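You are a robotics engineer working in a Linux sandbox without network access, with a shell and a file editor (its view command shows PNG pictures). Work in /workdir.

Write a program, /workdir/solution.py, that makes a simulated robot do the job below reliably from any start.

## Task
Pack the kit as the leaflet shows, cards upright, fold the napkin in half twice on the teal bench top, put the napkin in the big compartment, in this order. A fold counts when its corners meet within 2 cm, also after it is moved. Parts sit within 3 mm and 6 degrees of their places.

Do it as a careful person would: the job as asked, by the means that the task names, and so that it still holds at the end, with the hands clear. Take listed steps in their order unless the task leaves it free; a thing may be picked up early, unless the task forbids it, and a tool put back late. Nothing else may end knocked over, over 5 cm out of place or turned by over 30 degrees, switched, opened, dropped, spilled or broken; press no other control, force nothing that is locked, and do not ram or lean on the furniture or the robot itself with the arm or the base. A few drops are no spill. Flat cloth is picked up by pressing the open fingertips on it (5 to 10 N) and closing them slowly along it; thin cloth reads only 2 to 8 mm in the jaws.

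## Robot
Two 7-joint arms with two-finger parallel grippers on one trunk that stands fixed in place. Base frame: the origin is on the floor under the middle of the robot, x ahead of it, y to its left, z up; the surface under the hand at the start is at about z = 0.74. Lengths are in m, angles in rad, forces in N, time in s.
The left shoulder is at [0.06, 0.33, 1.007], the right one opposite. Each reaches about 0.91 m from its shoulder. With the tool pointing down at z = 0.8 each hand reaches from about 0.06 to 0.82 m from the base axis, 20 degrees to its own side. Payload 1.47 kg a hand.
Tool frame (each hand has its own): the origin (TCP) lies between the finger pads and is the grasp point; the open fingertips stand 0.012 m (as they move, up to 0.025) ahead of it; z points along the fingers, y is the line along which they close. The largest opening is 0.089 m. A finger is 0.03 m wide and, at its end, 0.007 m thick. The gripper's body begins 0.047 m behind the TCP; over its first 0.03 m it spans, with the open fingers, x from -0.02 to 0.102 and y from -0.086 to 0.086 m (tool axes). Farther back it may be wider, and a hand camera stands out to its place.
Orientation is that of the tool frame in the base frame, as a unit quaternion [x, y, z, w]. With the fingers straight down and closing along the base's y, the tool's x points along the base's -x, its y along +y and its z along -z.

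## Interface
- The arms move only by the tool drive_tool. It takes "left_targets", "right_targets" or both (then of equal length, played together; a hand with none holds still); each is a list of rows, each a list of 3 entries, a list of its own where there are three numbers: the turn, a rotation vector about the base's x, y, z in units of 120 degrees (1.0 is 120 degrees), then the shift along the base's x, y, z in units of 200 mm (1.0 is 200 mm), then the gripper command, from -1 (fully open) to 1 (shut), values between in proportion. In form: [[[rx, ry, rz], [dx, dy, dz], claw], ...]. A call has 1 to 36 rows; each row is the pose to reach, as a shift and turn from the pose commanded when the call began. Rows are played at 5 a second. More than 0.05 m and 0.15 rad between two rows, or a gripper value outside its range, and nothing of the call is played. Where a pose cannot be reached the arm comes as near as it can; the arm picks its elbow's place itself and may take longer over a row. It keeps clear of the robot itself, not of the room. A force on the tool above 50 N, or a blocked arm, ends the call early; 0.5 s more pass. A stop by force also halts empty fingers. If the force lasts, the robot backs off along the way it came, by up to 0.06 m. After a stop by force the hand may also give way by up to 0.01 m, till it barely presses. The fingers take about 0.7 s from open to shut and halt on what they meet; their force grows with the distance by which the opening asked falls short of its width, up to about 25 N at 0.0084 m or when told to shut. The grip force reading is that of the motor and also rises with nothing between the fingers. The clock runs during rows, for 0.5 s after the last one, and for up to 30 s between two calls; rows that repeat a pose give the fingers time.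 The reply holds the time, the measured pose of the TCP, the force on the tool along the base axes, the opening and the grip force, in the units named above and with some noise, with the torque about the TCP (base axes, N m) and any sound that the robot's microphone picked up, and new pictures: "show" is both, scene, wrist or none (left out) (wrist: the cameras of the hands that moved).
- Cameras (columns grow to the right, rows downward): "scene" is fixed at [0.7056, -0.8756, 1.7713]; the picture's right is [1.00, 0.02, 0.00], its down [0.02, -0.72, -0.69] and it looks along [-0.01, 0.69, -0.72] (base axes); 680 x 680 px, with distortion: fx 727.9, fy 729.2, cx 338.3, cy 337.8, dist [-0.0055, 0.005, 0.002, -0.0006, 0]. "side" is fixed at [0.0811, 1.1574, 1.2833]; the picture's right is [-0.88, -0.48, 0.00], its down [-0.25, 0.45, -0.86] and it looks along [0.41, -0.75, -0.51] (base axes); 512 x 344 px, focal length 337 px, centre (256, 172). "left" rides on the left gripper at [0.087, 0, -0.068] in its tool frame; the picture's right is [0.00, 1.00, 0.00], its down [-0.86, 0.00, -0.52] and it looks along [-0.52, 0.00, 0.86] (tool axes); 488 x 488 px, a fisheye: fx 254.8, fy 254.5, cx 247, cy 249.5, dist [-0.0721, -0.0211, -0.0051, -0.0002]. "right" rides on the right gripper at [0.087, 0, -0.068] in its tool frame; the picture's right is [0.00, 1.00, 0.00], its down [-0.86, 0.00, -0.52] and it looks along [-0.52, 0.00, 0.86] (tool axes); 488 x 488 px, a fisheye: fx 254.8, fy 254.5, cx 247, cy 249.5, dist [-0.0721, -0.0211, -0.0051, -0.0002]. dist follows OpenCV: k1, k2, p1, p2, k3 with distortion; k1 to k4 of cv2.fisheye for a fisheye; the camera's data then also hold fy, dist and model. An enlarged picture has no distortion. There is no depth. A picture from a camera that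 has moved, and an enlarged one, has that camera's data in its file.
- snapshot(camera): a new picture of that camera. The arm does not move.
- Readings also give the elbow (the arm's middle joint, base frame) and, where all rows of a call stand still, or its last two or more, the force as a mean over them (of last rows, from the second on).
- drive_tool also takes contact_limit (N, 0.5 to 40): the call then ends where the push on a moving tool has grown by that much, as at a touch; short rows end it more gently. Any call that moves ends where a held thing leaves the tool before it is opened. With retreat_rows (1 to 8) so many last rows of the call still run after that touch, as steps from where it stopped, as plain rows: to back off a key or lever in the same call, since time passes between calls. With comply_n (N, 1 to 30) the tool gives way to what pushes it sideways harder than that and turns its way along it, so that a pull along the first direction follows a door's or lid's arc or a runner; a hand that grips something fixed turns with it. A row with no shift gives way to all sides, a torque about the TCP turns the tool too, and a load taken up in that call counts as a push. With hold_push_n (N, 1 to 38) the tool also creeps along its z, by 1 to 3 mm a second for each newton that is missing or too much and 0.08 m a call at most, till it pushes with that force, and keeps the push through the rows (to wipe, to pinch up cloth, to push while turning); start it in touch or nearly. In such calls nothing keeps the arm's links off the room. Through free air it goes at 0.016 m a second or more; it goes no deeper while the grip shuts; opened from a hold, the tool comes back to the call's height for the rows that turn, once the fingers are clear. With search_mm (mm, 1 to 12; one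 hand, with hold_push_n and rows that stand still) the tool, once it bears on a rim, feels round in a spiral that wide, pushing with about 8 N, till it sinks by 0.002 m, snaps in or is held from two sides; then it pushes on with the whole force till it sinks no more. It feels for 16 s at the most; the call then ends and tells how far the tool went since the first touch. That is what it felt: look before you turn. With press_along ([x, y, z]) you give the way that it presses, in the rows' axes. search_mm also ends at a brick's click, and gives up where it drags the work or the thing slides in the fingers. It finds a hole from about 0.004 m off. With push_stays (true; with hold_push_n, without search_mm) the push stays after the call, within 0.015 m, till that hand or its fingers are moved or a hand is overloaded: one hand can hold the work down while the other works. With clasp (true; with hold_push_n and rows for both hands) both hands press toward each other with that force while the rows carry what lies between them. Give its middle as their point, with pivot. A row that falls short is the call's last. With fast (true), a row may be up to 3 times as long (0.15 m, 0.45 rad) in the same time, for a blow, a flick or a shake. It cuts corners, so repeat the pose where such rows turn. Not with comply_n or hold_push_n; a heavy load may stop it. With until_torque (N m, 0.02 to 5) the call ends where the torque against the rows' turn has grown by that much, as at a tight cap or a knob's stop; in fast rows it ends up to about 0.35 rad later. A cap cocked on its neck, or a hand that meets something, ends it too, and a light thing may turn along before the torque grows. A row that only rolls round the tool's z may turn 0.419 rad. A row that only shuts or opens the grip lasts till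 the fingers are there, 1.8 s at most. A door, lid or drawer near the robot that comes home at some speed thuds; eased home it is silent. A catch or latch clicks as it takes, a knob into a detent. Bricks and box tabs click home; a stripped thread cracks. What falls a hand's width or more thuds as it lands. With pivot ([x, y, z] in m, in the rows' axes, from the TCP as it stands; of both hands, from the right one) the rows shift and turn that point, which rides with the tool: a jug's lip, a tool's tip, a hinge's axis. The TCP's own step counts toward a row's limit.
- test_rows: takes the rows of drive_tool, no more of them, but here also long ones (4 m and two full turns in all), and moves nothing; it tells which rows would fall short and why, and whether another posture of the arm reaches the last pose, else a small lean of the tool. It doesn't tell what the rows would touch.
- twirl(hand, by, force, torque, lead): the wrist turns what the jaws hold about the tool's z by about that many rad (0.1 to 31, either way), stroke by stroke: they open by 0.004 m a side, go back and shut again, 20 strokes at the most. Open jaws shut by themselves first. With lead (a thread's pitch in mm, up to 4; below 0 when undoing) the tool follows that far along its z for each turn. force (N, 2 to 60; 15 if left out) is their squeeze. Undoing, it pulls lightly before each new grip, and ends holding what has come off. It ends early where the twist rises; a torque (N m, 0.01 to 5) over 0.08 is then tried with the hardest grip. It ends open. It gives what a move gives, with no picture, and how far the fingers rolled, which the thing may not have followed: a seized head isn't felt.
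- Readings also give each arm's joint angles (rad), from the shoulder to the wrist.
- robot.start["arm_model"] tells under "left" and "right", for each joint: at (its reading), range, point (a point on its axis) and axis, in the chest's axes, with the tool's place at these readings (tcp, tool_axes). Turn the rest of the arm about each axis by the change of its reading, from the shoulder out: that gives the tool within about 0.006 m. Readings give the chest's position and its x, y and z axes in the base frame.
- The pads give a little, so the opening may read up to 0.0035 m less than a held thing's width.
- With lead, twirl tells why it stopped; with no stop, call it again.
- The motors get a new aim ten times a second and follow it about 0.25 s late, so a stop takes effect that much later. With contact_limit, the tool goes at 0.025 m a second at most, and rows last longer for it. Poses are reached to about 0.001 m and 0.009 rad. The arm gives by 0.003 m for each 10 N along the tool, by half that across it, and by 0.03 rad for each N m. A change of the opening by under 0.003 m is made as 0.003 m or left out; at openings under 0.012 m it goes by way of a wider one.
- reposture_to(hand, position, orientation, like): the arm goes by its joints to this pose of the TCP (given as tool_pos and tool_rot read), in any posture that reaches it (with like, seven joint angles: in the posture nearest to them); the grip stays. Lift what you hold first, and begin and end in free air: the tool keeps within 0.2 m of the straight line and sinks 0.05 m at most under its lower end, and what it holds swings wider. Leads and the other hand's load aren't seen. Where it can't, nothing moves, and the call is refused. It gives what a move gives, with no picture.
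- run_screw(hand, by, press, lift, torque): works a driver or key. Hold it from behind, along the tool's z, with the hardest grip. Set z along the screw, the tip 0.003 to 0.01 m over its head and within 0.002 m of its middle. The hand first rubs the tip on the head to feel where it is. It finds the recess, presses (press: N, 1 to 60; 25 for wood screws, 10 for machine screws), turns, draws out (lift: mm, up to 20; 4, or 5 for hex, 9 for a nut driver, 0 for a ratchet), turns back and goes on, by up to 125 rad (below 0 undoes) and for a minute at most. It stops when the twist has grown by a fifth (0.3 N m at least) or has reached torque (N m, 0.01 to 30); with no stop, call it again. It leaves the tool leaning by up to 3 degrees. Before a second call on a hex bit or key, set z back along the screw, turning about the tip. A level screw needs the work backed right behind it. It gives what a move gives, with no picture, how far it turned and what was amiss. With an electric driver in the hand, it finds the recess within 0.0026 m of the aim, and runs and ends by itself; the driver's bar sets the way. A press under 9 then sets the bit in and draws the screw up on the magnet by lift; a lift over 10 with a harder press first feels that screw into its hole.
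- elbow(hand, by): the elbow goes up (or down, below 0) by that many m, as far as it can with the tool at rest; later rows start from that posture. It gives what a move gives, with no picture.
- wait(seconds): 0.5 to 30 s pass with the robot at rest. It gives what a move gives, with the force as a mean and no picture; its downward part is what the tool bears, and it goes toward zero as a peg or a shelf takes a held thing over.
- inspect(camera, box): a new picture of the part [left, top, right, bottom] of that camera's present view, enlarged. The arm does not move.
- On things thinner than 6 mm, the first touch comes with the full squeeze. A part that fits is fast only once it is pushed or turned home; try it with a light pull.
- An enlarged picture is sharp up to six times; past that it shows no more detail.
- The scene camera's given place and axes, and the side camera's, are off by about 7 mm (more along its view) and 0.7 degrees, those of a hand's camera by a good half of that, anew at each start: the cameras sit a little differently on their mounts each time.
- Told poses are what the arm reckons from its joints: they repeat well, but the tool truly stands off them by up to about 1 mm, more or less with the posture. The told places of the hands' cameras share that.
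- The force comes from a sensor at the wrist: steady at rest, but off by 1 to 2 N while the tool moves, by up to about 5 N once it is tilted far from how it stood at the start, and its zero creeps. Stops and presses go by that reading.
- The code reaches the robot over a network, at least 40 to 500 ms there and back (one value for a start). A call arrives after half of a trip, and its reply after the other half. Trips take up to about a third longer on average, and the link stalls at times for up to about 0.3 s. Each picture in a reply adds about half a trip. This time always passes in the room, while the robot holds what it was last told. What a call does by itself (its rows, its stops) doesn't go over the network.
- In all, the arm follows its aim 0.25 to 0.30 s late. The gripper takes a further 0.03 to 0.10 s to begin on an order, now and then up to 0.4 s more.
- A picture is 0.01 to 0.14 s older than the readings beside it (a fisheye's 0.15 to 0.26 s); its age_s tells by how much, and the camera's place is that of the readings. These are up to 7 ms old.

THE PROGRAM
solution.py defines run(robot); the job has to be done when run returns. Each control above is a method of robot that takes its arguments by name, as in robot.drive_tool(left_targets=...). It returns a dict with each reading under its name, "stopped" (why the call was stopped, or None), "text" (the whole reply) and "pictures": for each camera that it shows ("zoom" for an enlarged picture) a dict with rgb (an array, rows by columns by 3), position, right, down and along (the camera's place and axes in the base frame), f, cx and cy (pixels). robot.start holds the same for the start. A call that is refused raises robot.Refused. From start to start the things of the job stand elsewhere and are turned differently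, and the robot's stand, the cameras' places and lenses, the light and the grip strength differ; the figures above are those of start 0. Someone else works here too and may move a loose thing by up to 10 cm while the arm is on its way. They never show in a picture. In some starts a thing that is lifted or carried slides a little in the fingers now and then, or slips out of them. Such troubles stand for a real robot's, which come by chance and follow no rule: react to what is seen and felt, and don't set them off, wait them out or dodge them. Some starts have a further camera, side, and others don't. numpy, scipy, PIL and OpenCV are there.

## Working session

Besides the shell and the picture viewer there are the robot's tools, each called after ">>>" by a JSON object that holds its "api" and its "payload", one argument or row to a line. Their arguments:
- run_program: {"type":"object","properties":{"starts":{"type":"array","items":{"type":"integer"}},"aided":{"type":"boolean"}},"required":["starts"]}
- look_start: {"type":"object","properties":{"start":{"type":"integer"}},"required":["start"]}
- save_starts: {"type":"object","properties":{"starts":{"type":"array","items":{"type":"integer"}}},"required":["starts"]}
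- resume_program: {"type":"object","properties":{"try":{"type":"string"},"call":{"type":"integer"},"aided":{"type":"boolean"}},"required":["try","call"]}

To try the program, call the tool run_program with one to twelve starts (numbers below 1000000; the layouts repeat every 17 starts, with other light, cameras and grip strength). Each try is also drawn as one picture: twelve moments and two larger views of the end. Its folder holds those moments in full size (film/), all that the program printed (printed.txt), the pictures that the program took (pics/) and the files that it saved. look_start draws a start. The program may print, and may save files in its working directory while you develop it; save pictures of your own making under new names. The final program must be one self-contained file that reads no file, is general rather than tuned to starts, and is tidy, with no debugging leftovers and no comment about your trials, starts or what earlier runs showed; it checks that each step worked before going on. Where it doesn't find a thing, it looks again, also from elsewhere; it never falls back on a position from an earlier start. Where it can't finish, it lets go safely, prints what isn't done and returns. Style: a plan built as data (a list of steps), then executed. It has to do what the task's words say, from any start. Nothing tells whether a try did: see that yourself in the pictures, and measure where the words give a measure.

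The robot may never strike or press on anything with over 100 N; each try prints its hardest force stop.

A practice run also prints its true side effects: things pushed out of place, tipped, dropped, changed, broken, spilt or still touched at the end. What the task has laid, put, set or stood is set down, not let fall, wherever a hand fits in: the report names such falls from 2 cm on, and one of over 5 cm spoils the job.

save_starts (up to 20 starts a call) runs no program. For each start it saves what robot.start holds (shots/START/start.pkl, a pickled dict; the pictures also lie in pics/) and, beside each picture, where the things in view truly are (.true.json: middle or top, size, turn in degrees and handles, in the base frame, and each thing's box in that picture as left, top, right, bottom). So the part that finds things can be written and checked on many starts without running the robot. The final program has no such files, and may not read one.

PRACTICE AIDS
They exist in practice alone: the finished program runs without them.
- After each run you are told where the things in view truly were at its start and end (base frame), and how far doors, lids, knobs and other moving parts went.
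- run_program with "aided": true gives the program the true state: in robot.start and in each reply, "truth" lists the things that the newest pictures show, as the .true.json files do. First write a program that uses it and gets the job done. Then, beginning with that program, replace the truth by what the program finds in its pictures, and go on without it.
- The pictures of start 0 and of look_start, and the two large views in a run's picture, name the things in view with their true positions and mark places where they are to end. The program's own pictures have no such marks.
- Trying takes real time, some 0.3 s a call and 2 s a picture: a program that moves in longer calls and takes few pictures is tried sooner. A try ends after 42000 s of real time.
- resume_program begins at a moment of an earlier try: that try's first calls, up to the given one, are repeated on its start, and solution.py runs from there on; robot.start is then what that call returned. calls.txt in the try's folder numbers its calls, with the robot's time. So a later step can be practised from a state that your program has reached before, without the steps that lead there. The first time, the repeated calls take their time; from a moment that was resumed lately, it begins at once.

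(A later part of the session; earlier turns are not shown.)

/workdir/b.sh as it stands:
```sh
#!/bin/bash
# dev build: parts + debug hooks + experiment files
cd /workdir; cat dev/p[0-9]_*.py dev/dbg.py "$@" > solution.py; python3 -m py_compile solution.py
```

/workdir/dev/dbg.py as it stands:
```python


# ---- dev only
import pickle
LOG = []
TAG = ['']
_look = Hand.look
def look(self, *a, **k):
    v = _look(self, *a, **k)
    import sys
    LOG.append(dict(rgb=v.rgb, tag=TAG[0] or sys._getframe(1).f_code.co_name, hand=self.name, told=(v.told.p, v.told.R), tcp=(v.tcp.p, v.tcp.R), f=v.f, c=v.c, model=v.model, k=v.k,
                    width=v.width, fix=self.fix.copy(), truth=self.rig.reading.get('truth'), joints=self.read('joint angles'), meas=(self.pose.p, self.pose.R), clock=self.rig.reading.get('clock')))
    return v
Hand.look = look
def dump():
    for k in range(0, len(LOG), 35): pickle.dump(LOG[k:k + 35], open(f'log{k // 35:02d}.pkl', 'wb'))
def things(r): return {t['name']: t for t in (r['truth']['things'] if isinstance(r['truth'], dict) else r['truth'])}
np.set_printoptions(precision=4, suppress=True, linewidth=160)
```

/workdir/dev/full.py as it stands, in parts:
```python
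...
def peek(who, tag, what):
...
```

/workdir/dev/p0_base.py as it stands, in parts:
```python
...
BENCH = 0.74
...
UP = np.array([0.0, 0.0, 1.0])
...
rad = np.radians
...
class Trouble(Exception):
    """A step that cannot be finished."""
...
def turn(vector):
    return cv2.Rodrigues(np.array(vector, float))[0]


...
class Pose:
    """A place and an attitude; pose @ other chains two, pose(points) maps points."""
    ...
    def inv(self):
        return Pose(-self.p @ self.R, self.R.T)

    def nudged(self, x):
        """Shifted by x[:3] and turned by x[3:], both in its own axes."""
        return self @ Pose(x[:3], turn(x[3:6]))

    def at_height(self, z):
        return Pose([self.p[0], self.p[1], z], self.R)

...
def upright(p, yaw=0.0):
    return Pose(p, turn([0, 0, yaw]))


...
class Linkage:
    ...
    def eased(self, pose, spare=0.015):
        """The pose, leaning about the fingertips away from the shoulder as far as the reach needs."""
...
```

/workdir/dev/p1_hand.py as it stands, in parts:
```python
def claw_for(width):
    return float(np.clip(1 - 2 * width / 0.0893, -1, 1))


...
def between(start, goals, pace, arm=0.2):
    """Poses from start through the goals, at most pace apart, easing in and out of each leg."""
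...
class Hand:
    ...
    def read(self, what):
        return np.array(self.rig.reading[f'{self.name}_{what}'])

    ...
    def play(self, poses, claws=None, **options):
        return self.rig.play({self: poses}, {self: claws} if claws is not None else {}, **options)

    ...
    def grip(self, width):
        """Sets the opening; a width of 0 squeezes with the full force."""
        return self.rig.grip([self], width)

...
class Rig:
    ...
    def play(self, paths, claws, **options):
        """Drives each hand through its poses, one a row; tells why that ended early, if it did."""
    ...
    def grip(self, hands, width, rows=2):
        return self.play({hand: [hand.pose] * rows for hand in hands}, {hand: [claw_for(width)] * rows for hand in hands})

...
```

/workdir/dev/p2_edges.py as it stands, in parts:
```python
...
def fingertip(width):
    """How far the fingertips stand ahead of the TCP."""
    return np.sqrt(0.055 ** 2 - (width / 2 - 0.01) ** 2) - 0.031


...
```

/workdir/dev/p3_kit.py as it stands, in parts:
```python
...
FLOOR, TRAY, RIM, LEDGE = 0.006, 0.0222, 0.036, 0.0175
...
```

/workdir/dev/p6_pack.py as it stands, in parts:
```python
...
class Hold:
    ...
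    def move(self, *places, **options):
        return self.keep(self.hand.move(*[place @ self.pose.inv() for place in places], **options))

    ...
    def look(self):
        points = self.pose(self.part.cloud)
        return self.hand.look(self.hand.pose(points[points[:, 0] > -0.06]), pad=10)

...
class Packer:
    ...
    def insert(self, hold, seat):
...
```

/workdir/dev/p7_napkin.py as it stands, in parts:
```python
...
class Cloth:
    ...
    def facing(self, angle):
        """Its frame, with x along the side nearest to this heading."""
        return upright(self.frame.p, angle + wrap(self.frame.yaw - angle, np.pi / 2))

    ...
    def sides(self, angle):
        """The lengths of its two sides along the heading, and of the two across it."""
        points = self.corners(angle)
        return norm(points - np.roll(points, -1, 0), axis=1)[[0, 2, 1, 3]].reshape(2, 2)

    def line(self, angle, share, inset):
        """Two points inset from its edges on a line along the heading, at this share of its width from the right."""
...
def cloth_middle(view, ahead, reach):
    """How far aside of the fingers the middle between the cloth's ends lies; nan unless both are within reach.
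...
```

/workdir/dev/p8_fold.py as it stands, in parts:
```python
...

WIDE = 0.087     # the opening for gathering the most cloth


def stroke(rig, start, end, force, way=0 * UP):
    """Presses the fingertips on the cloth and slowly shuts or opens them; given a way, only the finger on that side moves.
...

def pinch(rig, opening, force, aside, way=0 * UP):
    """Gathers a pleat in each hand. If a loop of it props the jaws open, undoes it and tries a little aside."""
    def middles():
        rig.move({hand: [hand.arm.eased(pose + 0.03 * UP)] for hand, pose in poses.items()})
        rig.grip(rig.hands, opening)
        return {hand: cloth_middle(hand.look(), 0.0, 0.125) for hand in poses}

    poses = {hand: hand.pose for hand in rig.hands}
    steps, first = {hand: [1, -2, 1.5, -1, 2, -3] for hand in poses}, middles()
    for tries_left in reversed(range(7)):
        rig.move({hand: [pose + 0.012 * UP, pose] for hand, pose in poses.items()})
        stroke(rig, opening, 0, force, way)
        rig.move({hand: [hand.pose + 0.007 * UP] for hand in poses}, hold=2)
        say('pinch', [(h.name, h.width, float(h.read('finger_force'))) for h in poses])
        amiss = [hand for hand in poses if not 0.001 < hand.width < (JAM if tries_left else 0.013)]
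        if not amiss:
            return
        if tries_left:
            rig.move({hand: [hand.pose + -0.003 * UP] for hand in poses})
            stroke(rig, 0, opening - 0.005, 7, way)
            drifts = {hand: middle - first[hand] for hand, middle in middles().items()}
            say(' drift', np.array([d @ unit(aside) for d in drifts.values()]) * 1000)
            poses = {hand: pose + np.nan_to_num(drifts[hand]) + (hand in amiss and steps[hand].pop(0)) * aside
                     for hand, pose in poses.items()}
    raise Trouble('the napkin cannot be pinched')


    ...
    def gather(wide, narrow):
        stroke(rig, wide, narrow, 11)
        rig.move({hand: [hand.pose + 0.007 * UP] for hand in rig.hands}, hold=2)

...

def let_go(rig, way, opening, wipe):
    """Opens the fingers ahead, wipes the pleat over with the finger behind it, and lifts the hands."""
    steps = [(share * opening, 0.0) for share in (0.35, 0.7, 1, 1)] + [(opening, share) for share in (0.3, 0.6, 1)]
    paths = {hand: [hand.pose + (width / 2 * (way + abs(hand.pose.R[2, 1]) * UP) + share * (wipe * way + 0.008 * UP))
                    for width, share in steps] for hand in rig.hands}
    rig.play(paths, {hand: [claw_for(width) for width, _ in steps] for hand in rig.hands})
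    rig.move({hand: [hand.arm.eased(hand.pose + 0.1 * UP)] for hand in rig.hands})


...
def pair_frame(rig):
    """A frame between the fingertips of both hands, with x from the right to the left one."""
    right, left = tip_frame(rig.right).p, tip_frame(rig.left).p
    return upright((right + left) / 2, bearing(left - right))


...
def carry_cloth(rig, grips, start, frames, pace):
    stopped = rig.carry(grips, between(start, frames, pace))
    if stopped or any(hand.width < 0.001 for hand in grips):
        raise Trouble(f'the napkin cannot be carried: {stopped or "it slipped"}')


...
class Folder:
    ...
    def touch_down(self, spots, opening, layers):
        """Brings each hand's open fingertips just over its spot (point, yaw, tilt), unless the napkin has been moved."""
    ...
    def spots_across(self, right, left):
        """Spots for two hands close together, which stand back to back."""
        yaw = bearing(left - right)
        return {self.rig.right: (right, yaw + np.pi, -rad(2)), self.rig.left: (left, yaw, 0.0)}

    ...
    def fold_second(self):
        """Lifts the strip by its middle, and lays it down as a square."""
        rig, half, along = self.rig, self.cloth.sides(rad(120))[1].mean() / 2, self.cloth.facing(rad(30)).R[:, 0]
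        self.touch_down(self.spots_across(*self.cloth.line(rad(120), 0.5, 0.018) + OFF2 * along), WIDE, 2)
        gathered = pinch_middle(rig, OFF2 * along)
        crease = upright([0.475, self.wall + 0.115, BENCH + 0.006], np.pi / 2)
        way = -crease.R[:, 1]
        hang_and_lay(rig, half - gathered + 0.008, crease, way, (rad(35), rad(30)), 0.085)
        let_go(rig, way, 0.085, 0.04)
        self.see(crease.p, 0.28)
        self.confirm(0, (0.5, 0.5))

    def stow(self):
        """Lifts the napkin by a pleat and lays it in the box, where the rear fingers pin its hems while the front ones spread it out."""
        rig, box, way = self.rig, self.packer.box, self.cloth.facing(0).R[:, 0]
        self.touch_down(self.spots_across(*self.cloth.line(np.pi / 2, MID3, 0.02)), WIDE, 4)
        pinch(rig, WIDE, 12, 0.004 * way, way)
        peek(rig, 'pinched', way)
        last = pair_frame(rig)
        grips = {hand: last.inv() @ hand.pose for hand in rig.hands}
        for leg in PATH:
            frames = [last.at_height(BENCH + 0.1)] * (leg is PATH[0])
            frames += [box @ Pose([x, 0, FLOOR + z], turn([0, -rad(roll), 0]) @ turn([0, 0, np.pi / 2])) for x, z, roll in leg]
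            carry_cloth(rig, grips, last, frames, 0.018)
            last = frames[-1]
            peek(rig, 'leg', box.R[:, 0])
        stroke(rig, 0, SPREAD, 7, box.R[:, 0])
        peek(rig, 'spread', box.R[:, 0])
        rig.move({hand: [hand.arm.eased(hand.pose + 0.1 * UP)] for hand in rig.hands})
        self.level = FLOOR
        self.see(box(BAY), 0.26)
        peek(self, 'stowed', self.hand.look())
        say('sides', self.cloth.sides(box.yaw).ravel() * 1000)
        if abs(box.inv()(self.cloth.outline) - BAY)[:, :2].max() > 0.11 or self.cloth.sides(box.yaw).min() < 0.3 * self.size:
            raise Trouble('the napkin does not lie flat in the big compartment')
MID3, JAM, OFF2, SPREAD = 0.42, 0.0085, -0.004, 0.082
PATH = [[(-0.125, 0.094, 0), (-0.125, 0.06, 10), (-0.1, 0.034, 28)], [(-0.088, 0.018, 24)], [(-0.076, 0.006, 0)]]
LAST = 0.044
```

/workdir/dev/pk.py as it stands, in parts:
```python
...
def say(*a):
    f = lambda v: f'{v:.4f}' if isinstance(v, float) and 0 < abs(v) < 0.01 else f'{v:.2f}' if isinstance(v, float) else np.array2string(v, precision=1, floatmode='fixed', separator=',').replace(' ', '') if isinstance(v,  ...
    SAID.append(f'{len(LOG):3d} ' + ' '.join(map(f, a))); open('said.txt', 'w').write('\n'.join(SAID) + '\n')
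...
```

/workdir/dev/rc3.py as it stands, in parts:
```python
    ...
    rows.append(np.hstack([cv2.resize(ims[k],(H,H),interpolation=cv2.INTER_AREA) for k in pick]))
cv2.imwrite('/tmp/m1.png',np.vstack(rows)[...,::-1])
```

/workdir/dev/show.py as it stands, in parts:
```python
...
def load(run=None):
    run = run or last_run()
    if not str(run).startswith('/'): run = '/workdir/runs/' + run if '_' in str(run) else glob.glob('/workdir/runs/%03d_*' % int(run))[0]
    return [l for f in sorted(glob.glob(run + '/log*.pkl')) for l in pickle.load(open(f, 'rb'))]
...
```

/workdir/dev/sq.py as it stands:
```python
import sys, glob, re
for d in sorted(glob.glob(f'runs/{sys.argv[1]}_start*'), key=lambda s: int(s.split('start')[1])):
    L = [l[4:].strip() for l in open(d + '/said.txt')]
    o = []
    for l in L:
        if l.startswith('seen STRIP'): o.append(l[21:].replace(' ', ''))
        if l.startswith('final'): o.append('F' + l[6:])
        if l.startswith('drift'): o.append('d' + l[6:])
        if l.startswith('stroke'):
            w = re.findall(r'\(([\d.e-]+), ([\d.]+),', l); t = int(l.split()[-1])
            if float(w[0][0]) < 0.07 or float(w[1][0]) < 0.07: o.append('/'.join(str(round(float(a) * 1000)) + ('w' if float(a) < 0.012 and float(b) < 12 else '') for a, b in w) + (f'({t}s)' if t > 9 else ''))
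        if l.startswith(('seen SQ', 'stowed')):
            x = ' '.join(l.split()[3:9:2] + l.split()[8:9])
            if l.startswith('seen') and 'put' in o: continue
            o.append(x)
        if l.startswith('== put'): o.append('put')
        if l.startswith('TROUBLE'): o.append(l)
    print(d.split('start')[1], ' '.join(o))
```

```bash
cd /workdir; python3 dev/sq.py 083; cat dev/rc3.py; cat > dev/rc4.py <<'EOF'
# montage by tags: rc4.py size "tag:index,tag:index" runs...
import sys, glob, pickle, numpy as np, cv2
size, spec = int(sys.argv[1]), [s.split(':') for s in sys.argv[2].split(',')]
cols = []
for r in sys.argv[3:]:
    L = sum((pickle.load(open(f, 'rb')) for f in sorted(glob.glob(f'runs/{r}/log*.pkl'))), [])
    ims = []
    for tag, k in spec:
        m = [e for e in L if e['tag'] == tag]
        try: im = m[int(k)]['rgb']
        except IndexError: im = np.zeros((9, 9, 3), np.uint8)
        s = size / max(im.shape[:2]); im = cv2.resize(np.ascontiguousarray(im).astype(np.uint8), None, fx=s, fy=s, interpolation=cv2.INTER_AREA)
        c = np.zeros((size, size, 3), np.uint8); c[:im.shape[0], :im.shape[1]] = im[:size, :size]
        cv2.putText(c, r.split('start')[1], (3, 14), 0, 0.5, (255, 255, 0), 1); ims.append(c)
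    cols.append(np.vstack(ims))
cv2.imwrite('/tmp/m1.png', np.hstack(cols)[..., ::-1])
EOF
python3 dev/rc4.py 260 "rect:-3,p:-2,p:-1,rect:-1" 083_start50 083_start67 083_start68 083_start69 083_start74 083_start73
```

```text
50 4w/2 A[-5,-1]B[-7,-5] 14/16 15/16 6w/3 F[-4.7,-3.8] 3w/10 F[-1.0,2.7] [14,12,10] [-11,4,11] 23 0.26 put 8/8 [14,8,9] [-7,11,16] 24 0.19 TROUBLE the napkin does not lie flat in the big compartment
55 4w/2 A[-6,-1]B[-8,-7] 17/14 15/16 6/6w F[-1.0,3.7] [14,11,9] [-6,1,6] 16 0.25 put 6/10 d[-7.2,-1.0] 12/10 d[-4.0,-11.0] 6/9 [24,21,14] [-10,-2,5] 26 0.22
66 4w/2 A[-4,0]B[-3,1] 14/16 15/14 4/4w F[-2.0,1.0] [2,-1,-1] [2,6,8] 9 0.25 put 6/11 d[-6.0,2.0] 11/7w d[-4.5,-3.5] 11/7 d[-5.5,-2.2] 10/6 d[2.0,-2.0] 10/4 d[-9.2,-2.5] 6/4 [12,11,11] [-1,2,3] 12 0.23
67 2/3w A[-5,-1]B[-6,-6] 15/15 14/15 6w/10 F[-1.8,-0.3] [3,-1,-3] [-2,12,15] 18 0.26 put 6/11 d[-4.5,-2.0] 9/10 d[-0.7,-3.7] 7/10 d[-10.2,7.7] 11/4 d[0.5,-2.8] 6/10 d[6.7,-2.0] 7/4 [13,7,-35] [-3,13,11] 51 0.23
68 2w/3w A[-6,0]B[-7,-6] 16/16 14/14 3/10 F[-1.3,-2.3] [15,14,9] [-7,-9,13] 24 0.26 put 7/10 d[-4.5,nan] 12/10 d[1.3,nan] 8/8w [24,19,-3] [-16,11,21] 46 0.16 TROUBLE the napkin does not lie flat in the big compartment
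69 4w/4w A[-6,-1]B[-8,-7] 16/15 15/15 6w/4w F[-2.0,-3.0] 10/3w F[-1.5,2.5] [12,11,3] [-7,5,14] 22 0.26 put 7/4 [14,11,3] [-6,6,11] 20 0.19 TROUBLE the napkin does not lie flat in the big compartment
70 4w/2 A[-4,-1]B[-4,0] 16/16 14/14 12/10 F[-0.5,3.5] [7,4,-1] [-5,-4,1] 10 0.25 put 5/10 d[-1.0,-0.0] 5/6 [7,6,4] [-4,-2,0] 8 0.24
71 2/2 A[-7,0]B[-7,-6] 16/15 16/16 5/9 F[-0.8,-2.5] [9,12,11] [-5,-1,3] 12 0.26 put 6/9 d[-0.2,4.5] 6/10 d[0.8,-6.0] 7/11 d[2.2,4.2] 9/10 d[-3.7,-7.5] 9/8 d[-5.0,-0.3] 7/4 [11,11,14] [-1,2,4] 15 0.22
73 3w/2 A[-6,-1]B[-7,-5] 15/16 15/16 4/7w F[-0.5,1.0] [11,7,3] [-7,0,4] 14 0.25 put 9/4 d[4.0,0.0] 6/4 [11,6,-9] [-5,10,15] 28 0.23
74 2/2 A[-6,0]B[-5,-3] 16/15 15/15 6w/10 F[-0.3,2.2] [8,8,7] [-5,2,4] 10 0.24 put 6w/4 [12,11,9] [-6,3,4] 13 0.12 TROUBLE the napkin does not lie flat in the big compartment
import sys; sys.path.insert(0,'/workdir/dev')
from show import *
rows=[]; pick=eval(sys.argv[1]); H=int(sys.argv[2])
for s in sys.argv[3:]:
    L=load(s)
    def crop(l):
        i=l['rgb']; n=i.shape[0]
        return i
    ims=[crop(l) for l in L if l['tag'] in ('p','rect','z')]
    rows.append(np.hstack([cv2.resize(ims[k],(H,H),interpolation=cv2.INTER_AREA) for k in pick]))
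cv2.imwrite('/tmp/m1.png',np.vstack(rows)[...,::-1])
```

View /tmp/m1.png

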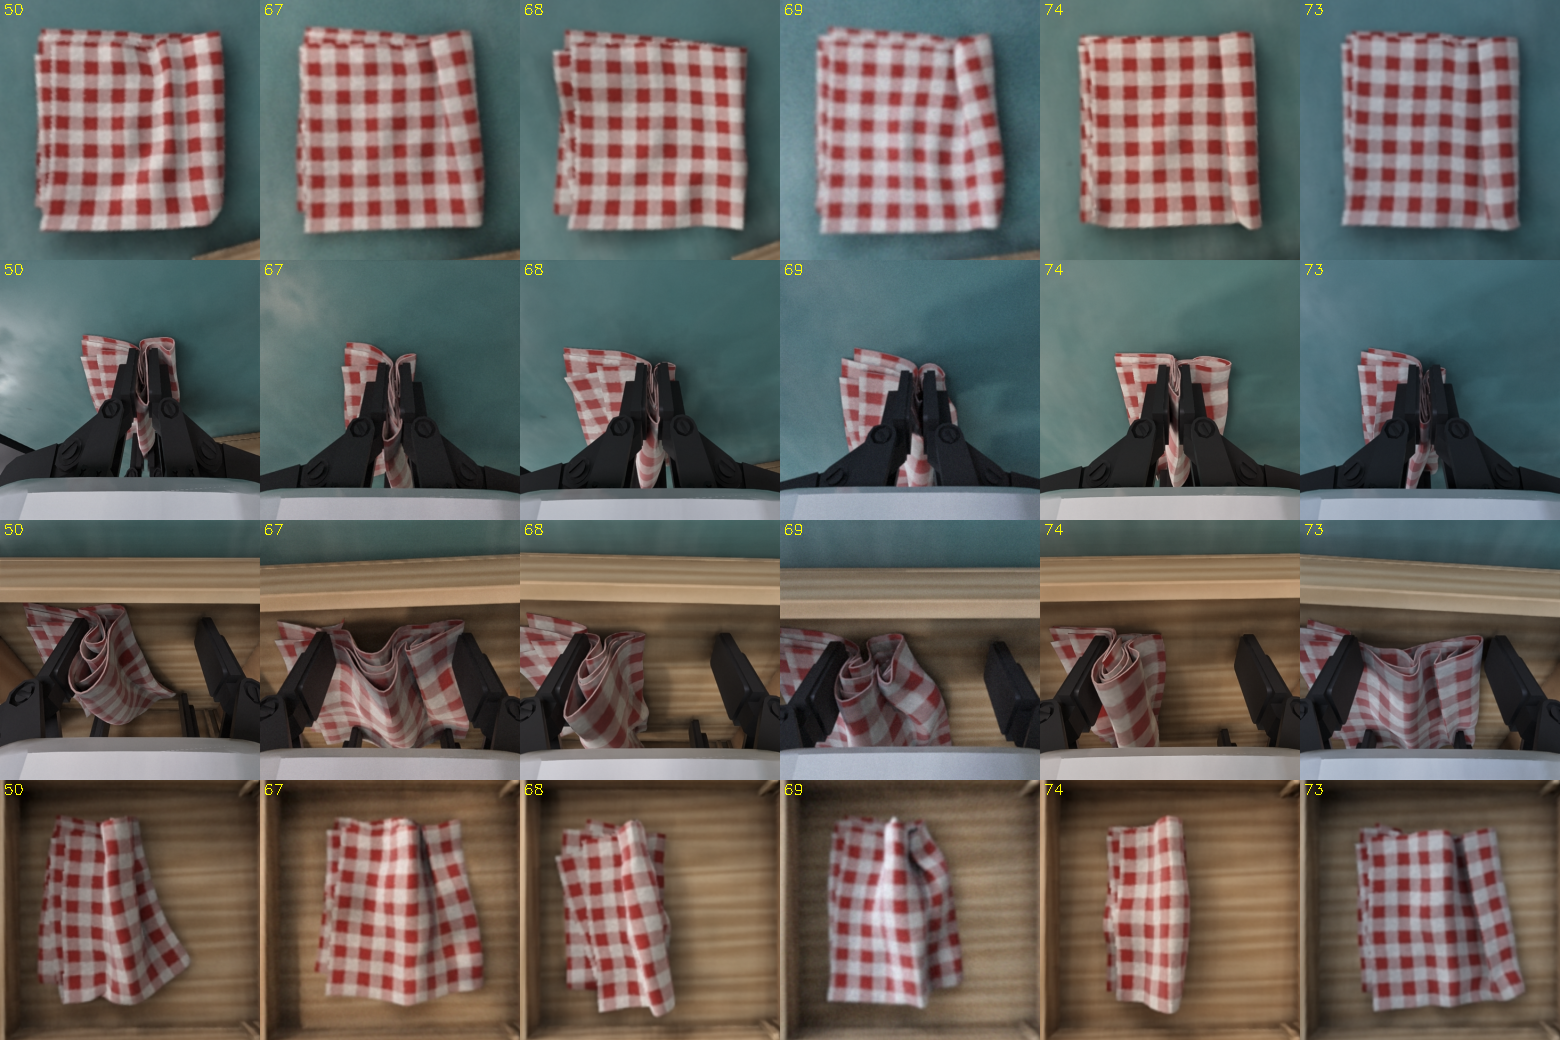

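```bash
cd /workdir
cp dev/p8_fold.py dev/old_fold7.py && python3 - <<'EOF'
s = open('dev/p8_fold.py').read()
a = s.index('def pinch('); b = s.index('def let_go(')
s = s[:a] + '''def gather(rig, start, end, force, way=0 * UP):
    """Gathers a pleat in each hand, and eases the hands off the cloth."""
    stroke(rig, start, end, force, way)
    rig.move({hand: [hand.pose + 0.007 * UP] for hand in rig.hands}, hold=2)
    say('pinch', [(h.name, h.width, float(h.read('finger_force'))) for h in rig.hands])


def pinch(rig, opening, force):
    """Takes a pleat of a single layer in each hand, pressing harder if one of them comes up empty."""
    poses = {hand: hand.pose for hand in rig.hands}
    for more in range(3):
        gather(rig, opening, 0, force + more)
        if all(hand.width > 0.001 for hand in poses):
            return
        rig.grip(rig.hands, opening)
        rig.move({hand: [pose] for hand, pose in poses.items()})
    raise Trouble('the napkin cannot be pinched')


def pinch_middle(rig, along):
    """Gathers the strip's middle till its bend stands above the pads, which would else squeeze the inner layer out.

    The hands are centred by sight between the strokes. Gives the length gathered from each half.
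    """
    def offsets():
        return np.nan_to_num([cloth_middle(hand.look(), -0.019, 0.16) @ along + LEAD[hand.name] for hand in rig.hands])

    poses, gathered = {hand: hand.pose + -fingertip(WIDE) * UP for hand in rig.hands}, (WIDE - 0.016) / 2
    gather(rig, WIDE, 0.016, 11)
    for before, wide, narrow in ((0.016, 0.05, 0.016), (0.016, LAST, 0), (0.006, 0.03, 0)):
        rig.grip(rig.hands, wide)
        for tries_left in (2, 1, 0):
            rig.move({hand: [hand.pose.at_height(pose.p[2] + 0.03), pose + 0.03 * UP, pose + fingertip(wide) * UP]
                      for hand, pose in poses.items()}, hold=3)
            shifts = offsets()
            say(' centre', shifts * 1000)
            if not tries_left or abs(shifts).max() < 0.0015:
                break
            poses = {hand: poses[hand] + shift * along for hand, shift in zip(rig.hands, shifts)}
        peek(rig, 'centred', along)
        gather(rig, wide, narrow, 11)
        gathered += (wide - before) / 2
        if not narrow:
            shifts = offsets()
            say(' final', shifts * 1000)
            peek(rig, 'pinched', -np.cross(UP, pair_frame(rig).R[:, 0]))
            if abs(shifts.mean() - 0.001) < 0.0042:
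                break
    return gathered


''' + s[b:]
s = s.replace("self.cloth.line(rad(120), 0.5, 0.018) + OFF2 * along)", "self.cloth.line(rad(120), 0.5, 0.018) + np.outer([LEAD['right'], LEAD['left']], along))")
s = s.replace("pinch_middle(rig, OFF2 * along)", "pinch_middle(rig, along)")
s = s.replace("WIDE = 0.087     # the opening for gathering the most cloth\n", "WIDE = 0.087                                 # the opening for gathering the most cloth\nLEAD = {'left': -0.004, 'right': -0.0015}    # where the strip is taken, from its middle, as laying it shifts the halves\n")
a = s.index('    def stow(self)'); b = s.index("        self.level = FLOOR")
s = s[:a] + '''    def stow(self):
        """Lifts the napkin by a tall pleat, stands that in the box, and draws it out flat by the hems."""
        rig, box, way = self.rig, self.packer.box, self.cloth.facing(0).R[:, 0]
        shares = 1 - (TAIL + WIDE / 2) / self.cloth.sides(np.pi / 2)[1, ::-1, None]
        self.touch_down(self.spots_across(*self.cloth.line(np.pi / 2, shares, 0.02)), WIDE, 4)
        way = -pair_frame(rig).R[:, 1]
        poses = {hand: hand.pose + ((0.056 - WIDE) / 2 * way + (fingertip(0.056) - fingertip(WIDE)) * UP) for hand in rig.hands}
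        gather(rig, WIDE, 0.018, 12, way)
        peek(rig, 'gathered', way)
        rig.move({hand: [hand.pose + 0.015 * UP] for hand in poses})
        open_toward(rig, way, 0.056)
        rig.move({hand: [pose + 0.015 * UP, pose] for hand, pose in poses.items()})
        gather(rig, 0.056, 0, 7, way)
        peek(rig, 'pinched', way)
        last = pair_frame(rig)
        grips = {hand: last.inv() @ hand.pose for hand in rig.hands}
        for leg in PATH:
            frames = [last.at_height(BENCH + 0.1)] * (leg is PATH[0])
            frames += [box @ Pose([x, 0, FLOOR + z], turn([0, -rad(roll), 0]) @ turn([0, 0, np.pi / 2])) for x, z, roll in leg]
            carry_cloth(rig, grips, last, frames, 0.018)
            last = frames[-1]
            peek(rig, 'leg', box.R[:, 0])
        back = -box.R[:, 0]
        open_toward(rig, back, 0.018)
        stroke(rig, 0.018, 0.085, 3, back)
        peek(rig, 'spread', box.R[:, 0])
        tips = pair_frame(rig) + 0.049 * back
        frames = between(tips, [tips.nudged([0, 0.005, 0, -0.15, 0, 0]), tips.nudged([0, 0.032, 0, -0.15, 0, 0])], 0.008)
        rig.play({hand: [frame @ tips.inv() @ hand.pose for frame in frames] for hand in rig.hands}, {}, hold_push_n=3, press_along=[0, 0, -1])
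        peek(rig, 'drawn', box.R[:, 0])
        rig.move({hand: [hand.arm.eased(hand.pose + 0.1 * UP)] for hand in rig.hands})
''' + s[b:]
a = s.index('MID3, JAM')
s = s[:a] + '''TAIL = 0.04
PATH = [[(-0.06, 0.094, 0)], [(-0.06, 0.055, -15), (-0.02, 0.022, -15), (0.007, 0.008, 0)]]
LAST = 0.04
'''
open('dev/p8_fold.py', 'w').write(s)
EOF
cat > dev/nap_only.py <<'EOF'
SKIP = ('pack', 'find the parts')
SHOTS = ('gathered', 'pinched', 'leg', 'spread', 'drawn')
EOF
python3 - <<'EOF'
import sys; sys.path.insert(0,'/workdir')
import numpy as np
exec(open('/workdir/dev/p0_base.py').read())
t = upright([0,0,0], np.pi/2).nudged([0,0.032,0,-0.15,0,0]); print(t.p, t([0,-0.09,0]), t.R@[0,0,-1])
EOF
./b.sh dev/pk.py dev/full.py dev/nap_only.py
```

```text
[-3.20000000e-02  1.95943488e-18  0.00000000e+00] [ 5.69893970e-02 -3.48959413e-18  1.34494319e-02] [ 1.49438132e-01 -9.15044653e-18 -9.88771078e-01]
```

```bash
cd /workdir && python3 - <<'EOF'
s = open('dev/p8_fold.py').read()
s = s.replace('''def pinch(rig, opening, force):''', '''def open_toward(rig, way, opening):
    """Opens the hands so that only the finger on this side moves."""
    widths = {hand: np.linspace(max(hand.width, 0.0135), opening, int(opening / 0.008)) for hand in rig.hands}
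    rig.play({hand: [hand.pose + (width - hand.width) / 2 * way for width in widths[hand]] for hand in widths},
             {hand: [claw_for(width) for width in widths[hand]] for hand in widths})


def pinch(rig, opening, force):''')
open('dev/p8_fold.py', 'w').write(s)
EOF
./b.sh dev/pk.py dev/full.py dev/nap_only.py
```

```text
(no output)
```

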